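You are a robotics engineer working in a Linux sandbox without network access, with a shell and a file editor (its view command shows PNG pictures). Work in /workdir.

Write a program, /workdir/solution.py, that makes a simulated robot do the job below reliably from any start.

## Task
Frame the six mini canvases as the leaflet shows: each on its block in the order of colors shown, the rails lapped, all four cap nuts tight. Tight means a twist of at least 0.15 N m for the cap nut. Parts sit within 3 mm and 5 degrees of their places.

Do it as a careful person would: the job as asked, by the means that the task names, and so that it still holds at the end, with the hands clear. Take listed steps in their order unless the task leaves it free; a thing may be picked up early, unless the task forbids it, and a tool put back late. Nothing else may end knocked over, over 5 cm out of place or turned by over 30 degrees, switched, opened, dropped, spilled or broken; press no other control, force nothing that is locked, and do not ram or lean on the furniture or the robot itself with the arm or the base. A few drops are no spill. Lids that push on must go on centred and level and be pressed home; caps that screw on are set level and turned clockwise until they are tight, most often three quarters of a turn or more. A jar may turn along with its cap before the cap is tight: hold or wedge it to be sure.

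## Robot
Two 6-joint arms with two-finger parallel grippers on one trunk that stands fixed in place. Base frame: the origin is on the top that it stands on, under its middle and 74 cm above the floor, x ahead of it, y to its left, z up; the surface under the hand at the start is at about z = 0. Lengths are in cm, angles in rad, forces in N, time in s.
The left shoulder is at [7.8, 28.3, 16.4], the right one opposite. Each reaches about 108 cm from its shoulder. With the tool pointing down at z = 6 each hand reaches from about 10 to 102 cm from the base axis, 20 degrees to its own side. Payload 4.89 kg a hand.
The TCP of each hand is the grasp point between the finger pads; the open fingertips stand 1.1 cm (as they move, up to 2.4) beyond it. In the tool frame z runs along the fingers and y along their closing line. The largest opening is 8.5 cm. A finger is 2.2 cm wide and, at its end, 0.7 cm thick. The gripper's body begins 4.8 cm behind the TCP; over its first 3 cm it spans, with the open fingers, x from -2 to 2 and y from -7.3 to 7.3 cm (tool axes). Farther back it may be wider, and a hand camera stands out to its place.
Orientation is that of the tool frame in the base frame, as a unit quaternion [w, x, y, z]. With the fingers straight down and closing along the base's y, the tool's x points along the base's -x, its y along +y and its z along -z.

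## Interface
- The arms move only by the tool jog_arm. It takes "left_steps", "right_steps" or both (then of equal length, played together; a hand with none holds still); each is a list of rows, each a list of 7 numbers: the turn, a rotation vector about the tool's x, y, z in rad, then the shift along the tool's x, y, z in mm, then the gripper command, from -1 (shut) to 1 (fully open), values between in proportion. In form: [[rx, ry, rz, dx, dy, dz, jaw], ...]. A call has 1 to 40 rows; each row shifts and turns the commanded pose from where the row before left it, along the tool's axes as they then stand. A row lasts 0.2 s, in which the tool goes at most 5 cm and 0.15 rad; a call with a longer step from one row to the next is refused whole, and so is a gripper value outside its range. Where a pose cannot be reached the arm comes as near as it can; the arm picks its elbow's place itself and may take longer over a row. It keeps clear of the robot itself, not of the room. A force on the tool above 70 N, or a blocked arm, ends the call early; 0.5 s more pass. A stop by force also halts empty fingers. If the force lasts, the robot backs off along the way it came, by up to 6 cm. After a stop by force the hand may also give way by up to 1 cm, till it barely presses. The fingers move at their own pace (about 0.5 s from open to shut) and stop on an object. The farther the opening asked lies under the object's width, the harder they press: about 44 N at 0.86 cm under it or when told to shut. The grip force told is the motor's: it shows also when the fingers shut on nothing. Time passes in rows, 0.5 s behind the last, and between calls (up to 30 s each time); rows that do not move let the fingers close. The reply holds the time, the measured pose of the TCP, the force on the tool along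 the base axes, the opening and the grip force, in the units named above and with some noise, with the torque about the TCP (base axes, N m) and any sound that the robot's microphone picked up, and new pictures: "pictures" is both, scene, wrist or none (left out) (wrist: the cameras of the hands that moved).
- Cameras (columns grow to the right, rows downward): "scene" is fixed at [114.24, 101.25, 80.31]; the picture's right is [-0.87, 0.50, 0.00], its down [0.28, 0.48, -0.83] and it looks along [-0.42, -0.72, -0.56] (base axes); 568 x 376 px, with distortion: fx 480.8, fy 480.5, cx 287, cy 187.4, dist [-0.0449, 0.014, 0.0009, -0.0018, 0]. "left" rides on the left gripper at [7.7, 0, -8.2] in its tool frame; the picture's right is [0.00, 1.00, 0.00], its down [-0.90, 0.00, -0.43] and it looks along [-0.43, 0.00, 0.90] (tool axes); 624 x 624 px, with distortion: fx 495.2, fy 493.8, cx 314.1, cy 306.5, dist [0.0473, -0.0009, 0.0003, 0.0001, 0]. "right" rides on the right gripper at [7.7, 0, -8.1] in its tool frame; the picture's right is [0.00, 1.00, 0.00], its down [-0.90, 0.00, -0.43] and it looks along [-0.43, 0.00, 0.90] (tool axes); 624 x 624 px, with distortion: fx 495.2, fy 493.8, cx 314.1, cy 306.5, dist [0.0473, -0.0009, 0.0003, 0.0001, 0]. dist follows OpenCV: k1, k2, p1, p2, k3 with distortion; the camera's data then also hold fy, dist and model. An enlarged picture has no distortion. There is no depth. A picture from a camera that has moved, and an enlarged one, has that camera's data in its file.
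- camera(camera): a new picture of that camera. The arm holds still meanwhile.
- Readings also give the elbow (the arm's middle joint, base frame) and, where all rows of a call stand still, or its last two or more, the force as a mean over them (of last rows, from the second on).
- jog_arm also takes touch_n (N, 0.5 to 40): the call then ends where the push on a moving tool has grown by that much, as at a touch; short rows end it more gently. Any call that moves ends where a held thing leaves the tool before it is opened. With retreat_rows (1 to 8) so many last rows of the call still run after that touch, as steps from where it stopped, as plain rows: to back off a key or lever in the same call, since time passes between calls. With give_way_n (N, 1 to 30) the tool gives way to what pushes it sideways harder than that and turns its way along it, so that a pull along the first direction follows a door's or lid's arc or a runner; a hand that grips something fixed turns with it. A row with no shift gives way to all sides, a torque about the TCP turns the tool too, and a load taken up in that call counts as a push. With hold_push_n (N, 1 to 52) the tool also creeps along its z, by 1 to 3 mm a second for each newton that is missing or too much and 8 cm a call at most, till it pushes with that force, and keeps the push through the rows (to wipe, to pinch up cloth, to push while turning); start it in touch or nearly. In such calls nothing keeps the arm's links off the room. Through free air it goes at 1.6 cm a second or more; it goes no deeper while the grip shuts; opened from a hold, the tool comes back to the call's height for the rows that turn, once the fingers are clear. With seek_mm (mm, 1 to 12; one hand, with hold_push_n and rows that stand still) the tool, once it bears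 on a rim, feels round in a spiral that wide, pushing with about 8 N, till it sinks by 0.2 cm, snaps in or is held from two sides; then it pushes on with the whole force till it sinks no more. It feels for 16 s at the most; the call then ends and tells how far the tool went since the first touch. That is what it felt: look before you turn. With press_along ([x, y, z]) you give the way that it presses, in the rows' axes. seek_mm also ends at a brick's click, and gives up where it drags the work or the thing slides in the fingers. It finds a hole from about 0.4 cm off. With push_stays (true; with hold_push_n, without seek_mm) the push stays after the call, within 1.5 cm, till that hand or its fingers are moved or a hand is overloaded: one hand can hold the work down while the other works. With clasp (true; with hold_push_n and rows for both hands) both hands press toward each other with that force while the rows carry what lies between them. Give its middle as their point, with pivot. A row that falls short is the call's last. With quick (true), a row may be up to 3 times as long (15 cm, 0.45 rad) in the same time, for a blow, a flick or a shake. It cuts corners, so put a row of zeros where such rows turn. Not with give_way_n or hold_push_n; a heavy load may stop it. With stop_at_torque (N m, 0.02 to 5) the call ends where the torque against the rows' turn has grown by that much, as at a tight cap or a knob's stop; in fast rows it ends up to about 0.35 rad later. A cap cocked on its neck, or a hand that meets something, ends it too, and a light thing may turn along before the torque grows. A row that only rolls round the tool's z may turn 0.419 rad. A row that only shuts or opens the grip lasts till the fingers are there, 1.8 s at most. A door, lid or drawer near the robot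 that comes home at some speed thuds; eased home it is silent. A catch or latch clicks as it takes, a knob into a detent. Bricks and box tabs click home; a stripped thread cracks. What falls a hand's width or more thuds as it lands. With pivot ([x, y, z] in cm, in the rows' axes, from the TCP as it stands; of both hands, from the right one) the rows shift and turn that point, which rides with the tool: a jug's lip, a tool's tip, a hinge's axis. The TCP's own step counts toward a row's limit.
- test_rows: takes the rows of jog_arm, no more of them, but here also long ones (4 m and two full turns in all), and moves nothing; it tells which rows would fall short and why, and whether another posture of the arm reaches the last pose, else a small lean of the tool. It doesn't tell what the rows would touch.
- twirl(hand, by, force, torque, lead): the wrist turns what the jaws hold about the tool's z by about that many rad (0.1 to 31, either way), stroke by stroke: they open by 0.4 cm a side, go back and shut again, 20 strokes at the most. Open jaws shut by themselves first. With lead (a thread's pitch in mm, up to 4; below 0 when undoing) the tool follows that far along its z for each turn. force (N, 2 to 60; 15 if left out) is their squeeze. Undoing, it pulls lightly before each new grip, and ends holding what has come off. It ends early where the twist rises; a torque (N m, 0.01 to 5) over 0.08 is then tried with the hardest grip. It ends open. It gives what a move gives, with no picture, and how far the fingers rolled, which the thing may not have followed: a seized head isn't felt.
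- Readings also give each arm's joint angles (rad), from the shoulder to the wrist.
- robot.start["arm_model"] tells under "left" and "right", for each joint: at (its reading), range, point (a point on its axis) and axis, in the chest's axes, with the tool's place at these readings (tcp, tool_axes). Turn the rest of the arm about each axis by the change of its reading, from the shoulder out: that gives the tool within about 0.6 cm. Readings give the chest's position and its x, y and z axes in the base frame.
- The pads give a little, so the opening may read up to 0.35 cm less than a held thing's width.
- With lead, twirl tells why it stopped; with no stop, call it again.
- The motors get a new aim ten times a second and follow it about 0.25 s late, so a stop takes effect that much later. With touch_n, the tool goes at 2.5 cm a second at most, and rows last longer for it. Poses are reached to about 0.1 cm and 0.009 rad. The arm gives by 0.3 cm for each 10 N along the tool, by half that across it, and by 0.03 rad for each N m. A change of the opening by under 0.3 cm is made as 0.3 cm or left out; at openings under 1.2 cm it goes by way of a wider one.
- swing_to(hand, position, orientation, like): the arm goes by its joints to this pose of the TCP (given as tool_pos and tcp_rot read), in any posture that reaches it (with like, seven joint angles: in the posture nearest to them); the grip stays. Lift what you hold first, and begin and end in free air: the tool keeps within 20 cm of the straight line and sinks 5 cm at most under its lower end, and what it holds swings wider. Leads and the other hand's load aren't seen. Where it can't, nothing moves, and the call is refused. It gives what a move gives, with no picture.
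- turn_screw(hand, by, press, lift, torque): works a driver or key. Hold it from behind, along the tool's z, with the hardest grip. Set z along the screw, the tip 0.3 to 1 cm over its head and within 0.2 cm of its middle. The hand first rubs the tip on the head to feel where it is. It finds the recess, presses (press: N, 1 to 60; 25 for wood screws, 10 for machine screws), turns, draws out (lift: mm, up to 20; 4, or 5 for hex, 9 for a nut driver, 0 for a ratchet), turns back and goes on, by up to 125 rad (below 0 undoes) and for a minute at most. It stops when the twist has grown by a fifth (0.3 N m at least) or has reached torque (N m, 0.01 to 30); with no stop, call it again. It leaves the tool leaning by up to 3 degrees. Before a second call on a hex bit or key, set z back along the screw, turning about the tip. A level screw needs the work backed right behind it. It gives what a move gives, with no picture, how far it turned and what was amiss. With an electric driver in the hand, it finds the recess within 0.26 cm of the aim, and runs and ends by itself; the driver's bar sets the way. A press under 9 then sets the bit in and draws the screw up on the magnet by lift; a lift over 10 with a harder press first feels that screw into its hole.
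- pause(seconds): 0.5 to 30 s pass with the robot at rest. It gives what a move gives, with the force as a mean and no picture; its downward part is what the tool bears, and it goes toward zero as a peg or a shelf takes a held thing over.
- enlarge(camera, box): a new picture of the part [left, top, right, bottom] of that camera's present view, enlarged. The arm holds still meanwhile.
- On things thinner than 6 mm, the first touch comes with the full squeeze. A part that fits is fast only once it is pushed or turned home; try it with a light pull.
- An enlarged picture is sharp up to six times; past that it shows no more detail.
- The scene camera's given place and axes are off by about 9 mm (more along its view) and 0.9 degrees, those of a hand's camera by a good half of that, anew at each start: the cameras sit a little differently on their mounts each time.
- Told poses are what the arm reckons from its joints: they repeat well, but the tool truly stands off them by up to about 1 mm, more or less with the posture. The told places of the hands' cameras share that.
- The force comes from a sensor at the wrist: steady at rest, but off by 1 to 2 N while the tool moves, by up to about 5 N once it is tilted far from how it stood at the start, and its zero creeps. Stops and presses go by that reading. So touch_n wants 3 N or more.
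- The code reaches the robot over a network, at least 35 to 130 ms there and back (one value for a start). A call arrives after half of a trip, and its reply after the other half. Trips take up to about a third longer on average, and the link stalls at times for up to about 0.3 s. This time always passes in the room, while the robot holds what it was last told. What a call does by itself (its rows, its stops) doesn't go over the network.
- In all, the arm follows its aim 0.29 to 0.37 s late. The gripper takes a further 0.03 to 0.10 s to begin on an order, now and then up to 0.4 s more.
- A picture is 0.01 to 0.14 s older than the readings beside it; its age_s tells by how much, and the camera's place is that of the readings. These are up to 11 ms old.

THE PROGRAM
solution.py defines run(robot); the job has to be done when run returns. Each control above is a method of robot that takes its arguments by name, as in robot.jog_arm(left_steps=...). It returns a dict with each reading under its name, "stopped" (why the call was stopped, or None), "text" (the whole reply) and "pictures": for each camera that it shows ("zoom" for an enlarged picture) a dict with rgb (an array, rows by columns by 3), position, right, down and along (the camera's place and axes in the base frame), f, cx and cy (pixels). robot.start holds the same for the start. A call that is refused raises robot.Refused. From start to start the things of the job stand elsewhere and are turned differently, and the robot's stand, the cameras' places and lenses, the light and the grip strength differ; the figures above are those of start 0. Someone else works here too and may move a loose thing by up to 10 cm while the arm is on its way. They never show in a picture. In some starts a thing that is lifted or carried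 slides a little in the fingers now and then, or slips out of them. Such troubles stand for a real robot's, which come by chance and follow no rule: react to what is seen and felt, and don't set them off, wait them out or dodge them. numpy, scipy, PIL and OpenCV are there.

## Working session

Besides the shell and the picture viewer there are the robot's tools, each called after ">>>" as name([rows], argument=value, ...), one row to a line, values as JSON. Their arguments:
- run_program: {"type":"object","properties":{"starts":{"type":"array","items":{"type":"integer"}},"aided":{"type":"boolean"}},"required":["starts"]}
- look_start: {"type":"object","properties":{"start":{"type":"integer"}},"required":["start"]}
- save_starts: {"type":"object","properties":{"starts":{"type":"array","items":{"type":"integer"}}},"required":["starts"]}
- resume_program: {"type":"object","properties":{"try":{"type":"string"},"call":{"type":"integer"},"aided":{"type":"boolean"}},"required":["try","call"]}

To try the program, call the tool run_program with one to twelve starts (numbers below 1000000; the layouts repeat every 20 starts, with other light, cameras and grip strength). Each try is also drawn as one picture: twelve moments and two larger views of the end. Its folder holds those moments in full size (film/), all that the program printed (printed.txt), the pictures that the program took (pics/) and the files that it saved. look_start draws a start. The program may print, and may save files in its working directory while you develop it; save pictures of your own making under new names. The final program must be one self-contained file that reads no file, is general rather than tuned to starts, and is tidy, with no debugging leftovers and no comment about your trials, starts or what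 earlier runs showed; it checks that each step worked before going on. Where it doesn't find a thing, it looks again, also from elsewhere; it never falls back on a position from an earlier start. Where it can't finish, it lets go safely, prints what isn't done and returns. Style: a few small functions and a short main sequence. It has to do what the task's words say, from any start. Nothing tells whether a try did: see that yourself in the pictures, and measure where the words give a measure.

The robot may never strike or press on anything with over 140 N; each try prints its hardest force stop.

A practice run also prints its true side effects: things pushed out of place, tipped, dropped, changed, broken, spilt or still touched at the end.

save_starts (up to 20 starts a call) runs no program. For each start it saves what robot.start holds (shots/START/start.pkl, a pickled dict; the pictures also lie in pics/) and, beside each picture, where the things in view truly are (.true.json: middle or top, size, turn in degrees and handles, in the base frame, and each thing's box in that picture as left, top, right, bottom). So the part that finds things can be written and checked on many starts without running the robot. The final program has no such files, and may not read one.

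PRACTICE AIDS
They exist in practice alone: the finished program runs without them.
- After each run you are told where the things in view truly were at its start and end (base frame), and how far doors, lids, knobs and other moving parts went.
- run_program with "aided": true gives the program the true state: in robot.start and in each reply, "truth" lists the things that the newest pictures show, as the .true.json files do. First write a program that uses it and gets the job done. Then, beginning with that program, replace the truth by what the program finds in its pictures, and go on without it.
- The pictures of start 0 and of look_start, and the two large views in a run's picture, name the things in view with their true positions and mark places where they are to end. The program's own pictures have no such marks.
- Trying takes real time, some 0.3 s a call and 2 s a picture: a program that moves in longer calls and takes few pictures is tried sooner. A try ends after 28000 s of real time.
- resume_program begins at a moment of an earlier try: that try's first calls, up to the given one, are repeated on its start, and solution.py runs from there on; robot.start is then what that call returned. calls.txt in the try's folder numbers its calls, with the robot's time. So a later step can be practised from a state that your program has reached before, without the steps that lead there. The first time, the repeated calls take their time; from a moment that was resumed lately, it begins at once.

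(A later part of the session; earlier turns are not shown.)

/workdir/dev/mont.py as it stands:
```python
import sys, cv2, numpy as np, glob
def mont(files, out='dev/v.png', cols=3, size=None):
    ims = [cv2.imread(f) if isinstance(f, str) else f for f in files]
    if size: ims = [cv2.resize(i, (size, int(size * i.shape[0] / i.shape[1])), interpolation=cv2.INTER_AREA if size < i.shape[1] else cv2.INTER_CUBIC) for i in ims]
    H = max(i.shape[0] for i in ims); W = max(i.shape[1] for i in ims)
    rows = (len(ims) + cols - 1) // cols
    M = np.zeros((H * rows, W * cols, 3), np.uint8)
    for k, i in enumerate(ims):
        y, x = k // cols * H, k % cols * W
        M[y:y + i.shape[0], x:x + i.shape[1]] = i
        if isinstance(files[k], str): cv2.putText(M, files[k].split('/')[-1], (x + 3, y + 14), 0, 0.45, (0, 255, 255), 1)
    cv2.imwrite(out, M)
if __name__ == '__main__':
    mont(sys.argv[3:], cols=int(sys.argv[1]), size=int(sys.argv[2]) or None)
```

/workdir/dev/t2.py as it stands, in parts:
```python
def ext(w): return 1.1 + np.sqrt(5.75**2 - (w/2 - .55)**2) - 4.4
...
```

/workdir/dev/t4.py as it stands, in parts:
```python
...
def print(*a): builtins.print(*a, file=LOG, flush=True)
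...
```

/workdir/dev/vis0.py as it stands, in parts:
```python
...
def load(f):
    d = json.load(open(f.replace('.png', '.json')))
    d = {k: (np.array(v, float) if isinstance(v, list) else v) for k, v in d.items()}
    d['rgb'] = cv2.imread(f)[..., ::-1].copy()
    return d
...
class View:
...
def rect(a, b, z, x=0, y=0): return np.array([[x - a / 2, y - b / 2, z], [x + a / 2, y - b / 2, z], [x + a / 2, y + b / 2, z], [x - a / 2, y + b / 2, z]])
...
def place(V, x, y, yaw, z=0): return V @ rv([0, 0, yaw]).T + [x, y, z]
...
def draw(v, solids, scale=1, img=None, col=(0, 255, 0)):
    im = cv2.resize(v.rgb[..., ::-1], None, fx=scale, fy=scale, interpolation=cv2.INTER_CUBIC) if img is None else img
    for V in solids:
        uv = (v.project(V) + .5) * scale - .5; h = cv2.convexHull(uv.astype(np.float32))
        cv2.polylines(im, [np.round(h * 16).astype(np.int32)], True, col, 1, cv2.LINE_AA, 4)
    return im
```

```bash
cd /workdir
cat > dev/data.py <<'EOF'
import pickle
def data(s): return pickle.load(open(f'/workdir/runs/00{6 if s < 10 else 7}_start{s}/data.pkl', 'rb'))
def pics(d, hand, tag): return [p for p in d['pics'] if p[0] == hand and p[1].startswith(tag)]
def truth(d):
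    T = {}
    for L in [d['truth']] + [p[6] for p in d['pics']]:
        for t in L: T[(t['name'], tuple(t['centre']))] = t
    return list(T.values())
EOF
python3 -c "
import sys; sys.path.insert(0,'dev')
from data import *; from mont import mont
ims=[]
for s in (3,5,8,10,16,17):
    d=data(s); ims+= [pics(d,'right','zone0')[0][5]['rgb'][60:540,:,::-1], pics(d,'left','zone0')[0][5]['rgb'][60:540,:,::-1]]
mont(ims,cols=4,size=440)
for s in range(20): print(s,[ (t['centre'],t['yaw']) for t in truth(data(s)) if t['name']=='leaflet'], set(t['name'] for t in truth(data(s)) if not any(k in t['name'] for k in ('rail','canvas','nut','board','leaflet'))))
"
```

```text
0 [] set()
1 [([20.5, 6.7, 13.3], 88.0), ([20.8, 2.7, 13.3], 90.0)] set()
2 [] set()
3 [([22.7, 0.2, 13.3], 95.0)] {'paint-stained t-shirt'}
4 [([25.4, 10.0, 13.3], 90.0)] set()
5 [([25.8, -2.3, 13.3], 91.0)] set()
6 [([22.5, -2.2, 13.3], 86.0)] set()
7 [] {'paint-stained t-shirt'}
8 [] set()
9 [] set()
10 [] set()
11 [] set()
12 [([19.9, -4.7, 13.3], 98.0)] set()
13 [([24.6, 6.3, 13.3], 105.0), ([25.4, 6.2, 13.3], 103.0), ([26.0, 5.7, 13.3], 103.0)] {'paint-stained t-shirt'}
14 [([23.3, -1.9, 13.3], 87.0)] set()
15 [([24.5, 0.3, 13.3], 88.0)] set()
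16 [([21.3, 1.2, 13.3], 98.0)] set()
17 [([21.1, -3.4, 13.3], 87.0)] set()
18 [([23.4, 12.6, 13.3], 88.0)] set()
19 [([21.8, -2.8, 13.3], 89.0)] set()
```

View /workdir/dev/v.png

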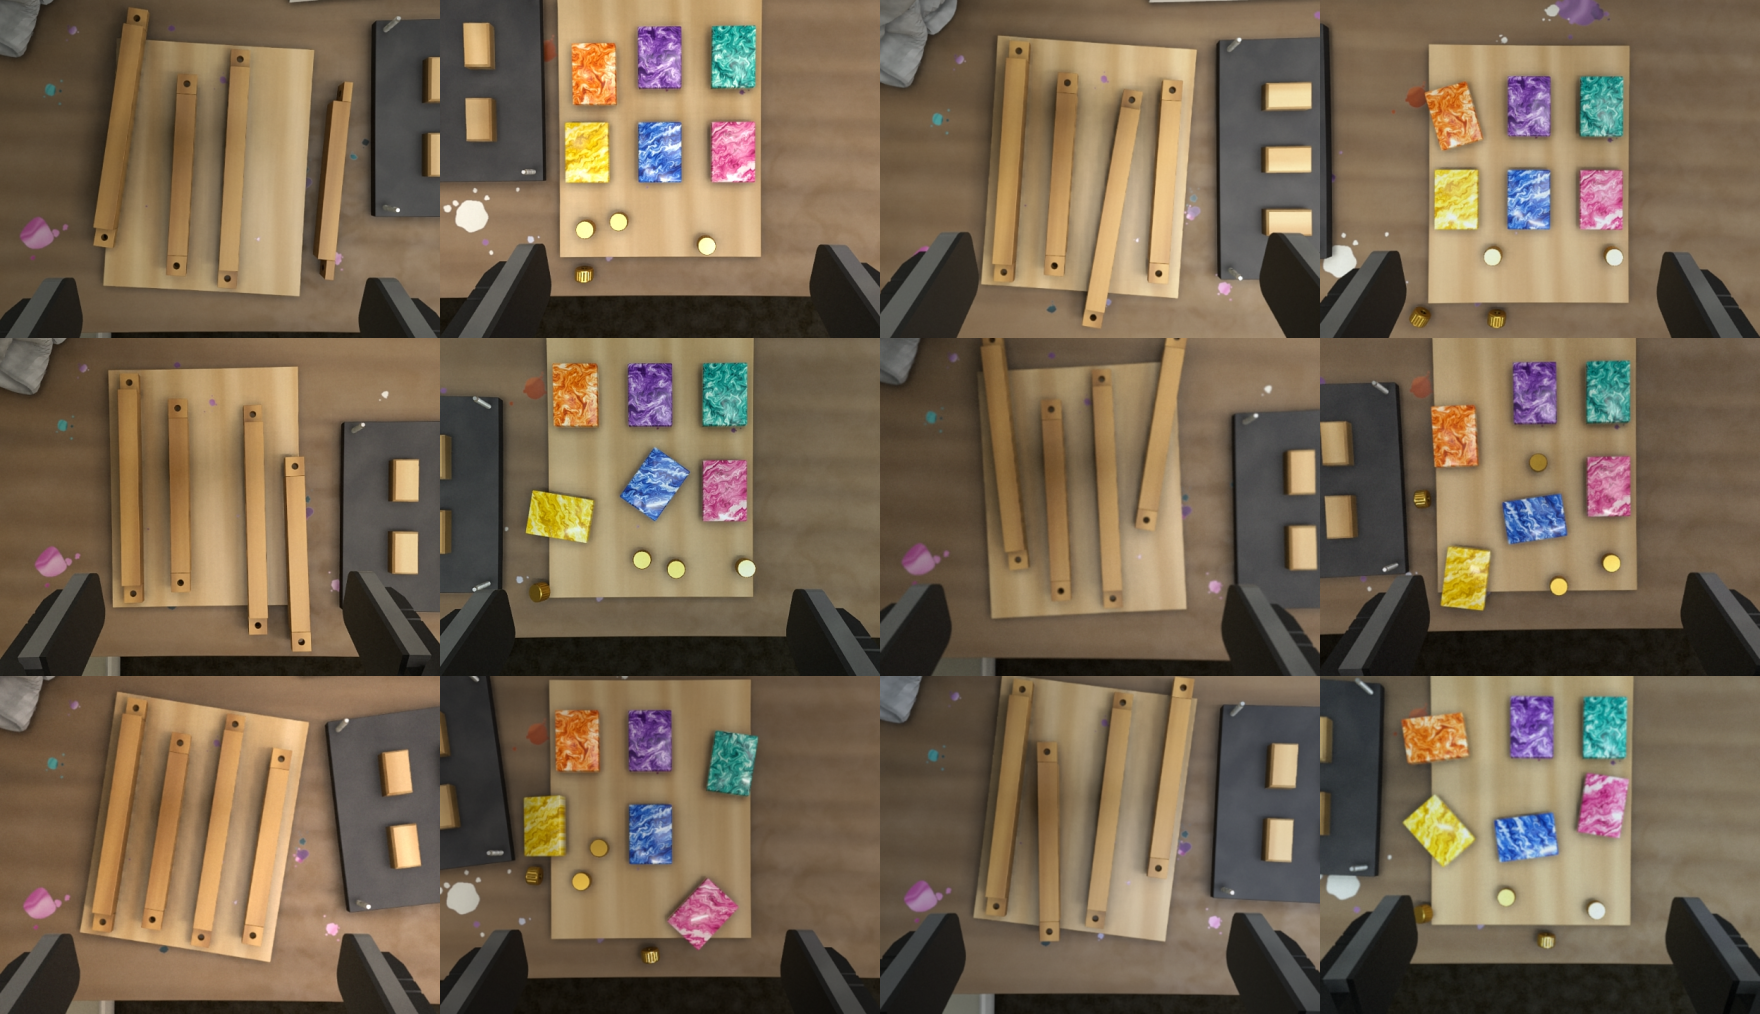

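```bash
cd /workdir; python3 -c "
import sys; sys.path.insert(0,'dev')
from data import *; from mont import mont
for s in (1,13):
    d=data(s)
    print(s,'start',[(t['centre'],t['yaw']) for t in d['truth'] if t['name']=='leaflet'])
    for p in d['pics']: print(s,p[0],p[1],p[2],[(t['centre'],t['yaw']) for t in p[6] if t['name']=='leaflet'])
"; python3 dev/mont.py 4 430 runs/006_start1/film/0[0369]*.png runs/007_start13/film/0[0369]*.png
```

```text
1 start []
1 right zone0 [ 58.05 -28.    32.28] []
1 right zone1 [ 51.04 -35.    32.28] []
1 right zone2 [ 65.06 -20.97  32.24] []
1 right board [58.07  0.97 34.27] []
1 right cal0 [50.97 -2.14 19.  ] []
1 right cal1 [49.97  5.24 14.81] [([20.5, 6.7, 13.3], 88.0)]
1 right cal2 [54.25 -3.99 14.16] []
1 right cal3 [50.97  3.44 19.09] [([20.5, 6.7, 13.3], 88.0)]
1 left zone0 [61.04 31.97 32.26] []
1 left zone1 [54.1  38.98 32.26] []
1 left zone2 [68.06 24.97 32.23] []
1 left board [58.05  0.94 34.22] []
1 left cal0 [50.9  -2.2  19.03] [([20.8, 2.7, 13.3], 90.0)]
1 left cal1 [49.93  5.24 14.77] [([20.8, 2.7, 13.3], 90.0)]
1 left cal2 [54.23 -4.04 14.09] []
1 left cal3 [50.94  3.37 19.  ] [([20.8, 2.7, 13.3], 90.0)]
13 start [([24.6, 6.3, 13.3], 105.0)]
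13 right zone0 [ 58.05 -28.03  32.33] []
13 right zone1 [ 51.11 -34.97  32.32] []
13 right zone2 [ 65.13 -20.93  32.28] []
13 right board [58.14  1.04 34.29] []
13 right cal0 [55.99  2.46 19.17] [([25.4, 6.2, 13.3], 103.0)]
13 right cal1 [55.    9.86 14.88] [([25.4, 6.2, 13.3], 103.0)]
13 right cal2 [59.32  0.68 14.14] []
13 right cal3 [56.03  8.04 19.17] [([25.4, 6.2, 13.3], 103.0)]
13 left zone0 [61.1  32.01 32.31] []
13 left zone1 [54.1  39.02 32.29] []
13 left zone2 [66.31 26.85 32.33] []
13 left board [58.04  0.93 34.31] []
13 left cal0 [55.93  2.45 19.11] [([26.0, 5.7, 13.3], 103.0)]
13 left cal1 [54.95  9.78 14.88] [([26.0, 5.7, 13.3], 103.0)]
13 left cal2 [59.3   0.51 14.17] []
13 left cal3 [55.97  8.   19.13] [([26.0, 5.7, 13.3], 103.0)]
```

View /workdir/dev/v.png

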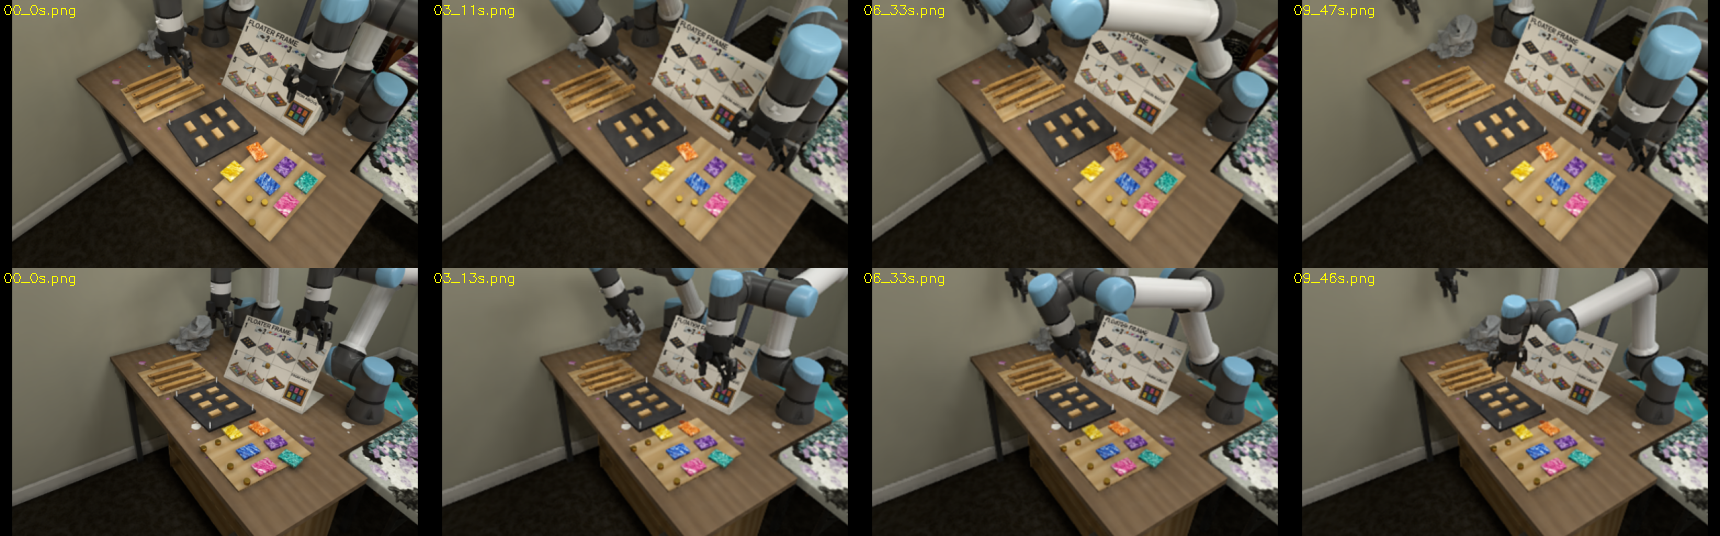

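```bash
cd /workdir; grep -h -i "stopped" runs/00[67]_*/log.txt | cut -c1-260; grep -l -i stopped runs/00[67]_*/log.txt; cat > dev/leaf.py <<'EOF'
import sys; sys.path.insert(0,'dev')
from vis0 import *; from data import *; from mont import mont
ims=[]
for s,(x,y,yaw) in {6:(22.5,-2.2,86),13:(26,5.7,103),18:(23.4,12.6,88),1:(20.8,2.7,90)}.items():
    d=data(s); v=View(d['leaf'])
    V=np.array([[-21,-9.65,0],[21,-9.65,0],[21,0,26.5],[-21,0,26.5]]); F=np.array([[-21,-9.65,0],[21,-9.65,0],[21,9.65,0],[-21,9.65,0]])
    B=[t for t in d['truth'] if 'backb' in t['name']][0]
    ims.append(draw(v,[place(V,x,y,np.radians(yaw)),place(F,x,y,np.radians(yaw)),place(rect(27.4,22.6,1.4),*B['centre'][:2],np.radians(B['yaw']))]))
mont(ims,cols=2)
EOF
python3 dev/leaf.py
```

```text
left go [69.993 -0.699 14.158] -> [69.14  0.14 15.71] drot [ 0.076 -0.045  0.001] w 8.51 F [-1.5  0.2 -0.4] t 41.8 stopped in row 6 (left hand): the arm was blocked (upper arm on something outside); the commanded pose is now the measured one
left go [68.118 25.    32.299] -> [66.31 26.85 32.33] drot [-0.009 -0.001  0.002] w 8.53 F [-0.8  0.1 -0.1] t 32.7 stopped in row 5 (left hand): the arm was blocked; the commanded pose is now the measured one
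runs/006_start7/log.txt
runs/007_start13/log.txt
```

View /workdir/dev/v.png

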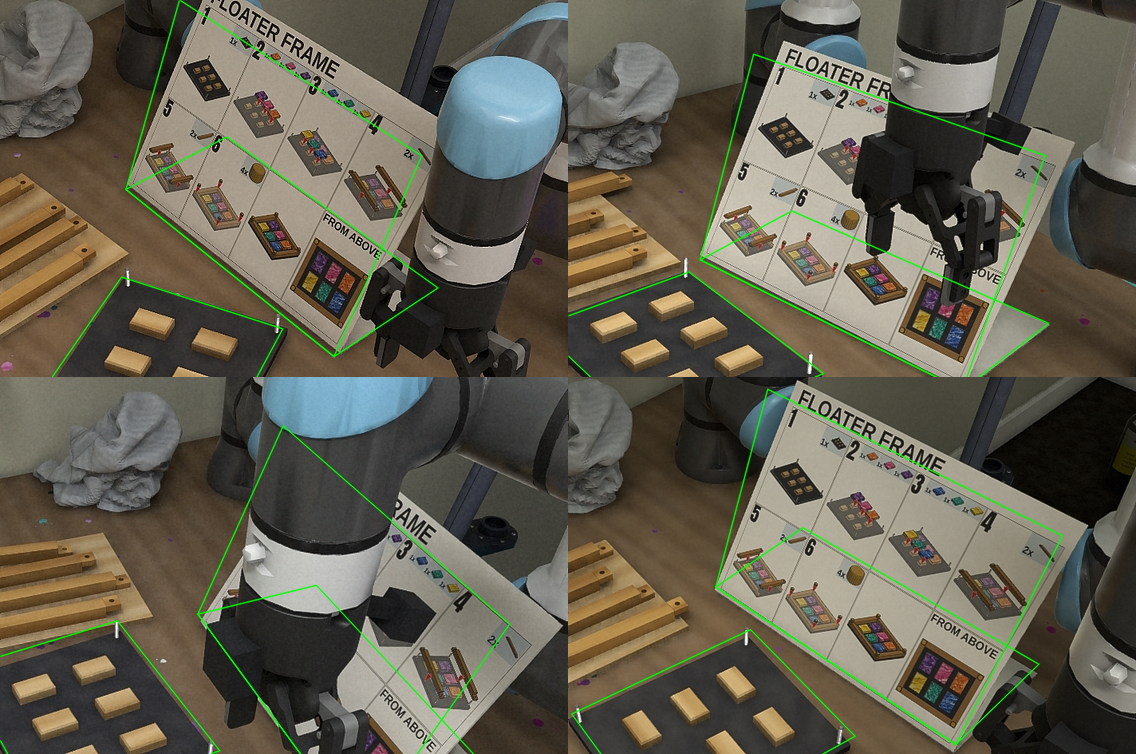

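```bash
cd /workdir
python3 -c "
import sys; sys.path.insert(0,'dev')
from data import *; from mont import mont
import numpy as np, cv2
ims=[]
for s in (3,8,17):
    d=data(s)
    for h,t in (('right','zone0'),('left','zone0'),('left','cal3')):
        im=pics(d,h,t)[0][5]['rgb'].astype(np.float32)
        L=np.log(cv2.GaussianBlur(im,(0,0),1)+8)
        c=(L[...,0]+L[...,1])/2-L[...,2]
        ims.append(cv2.applyColorMap(np.clip(c/1.4*255,0,255).astype(np.uint8),cv2.COLORMAP_TURBO)[60:540])
mont(ims,cols=3,size=480)
"
```

```text
(no output)
```

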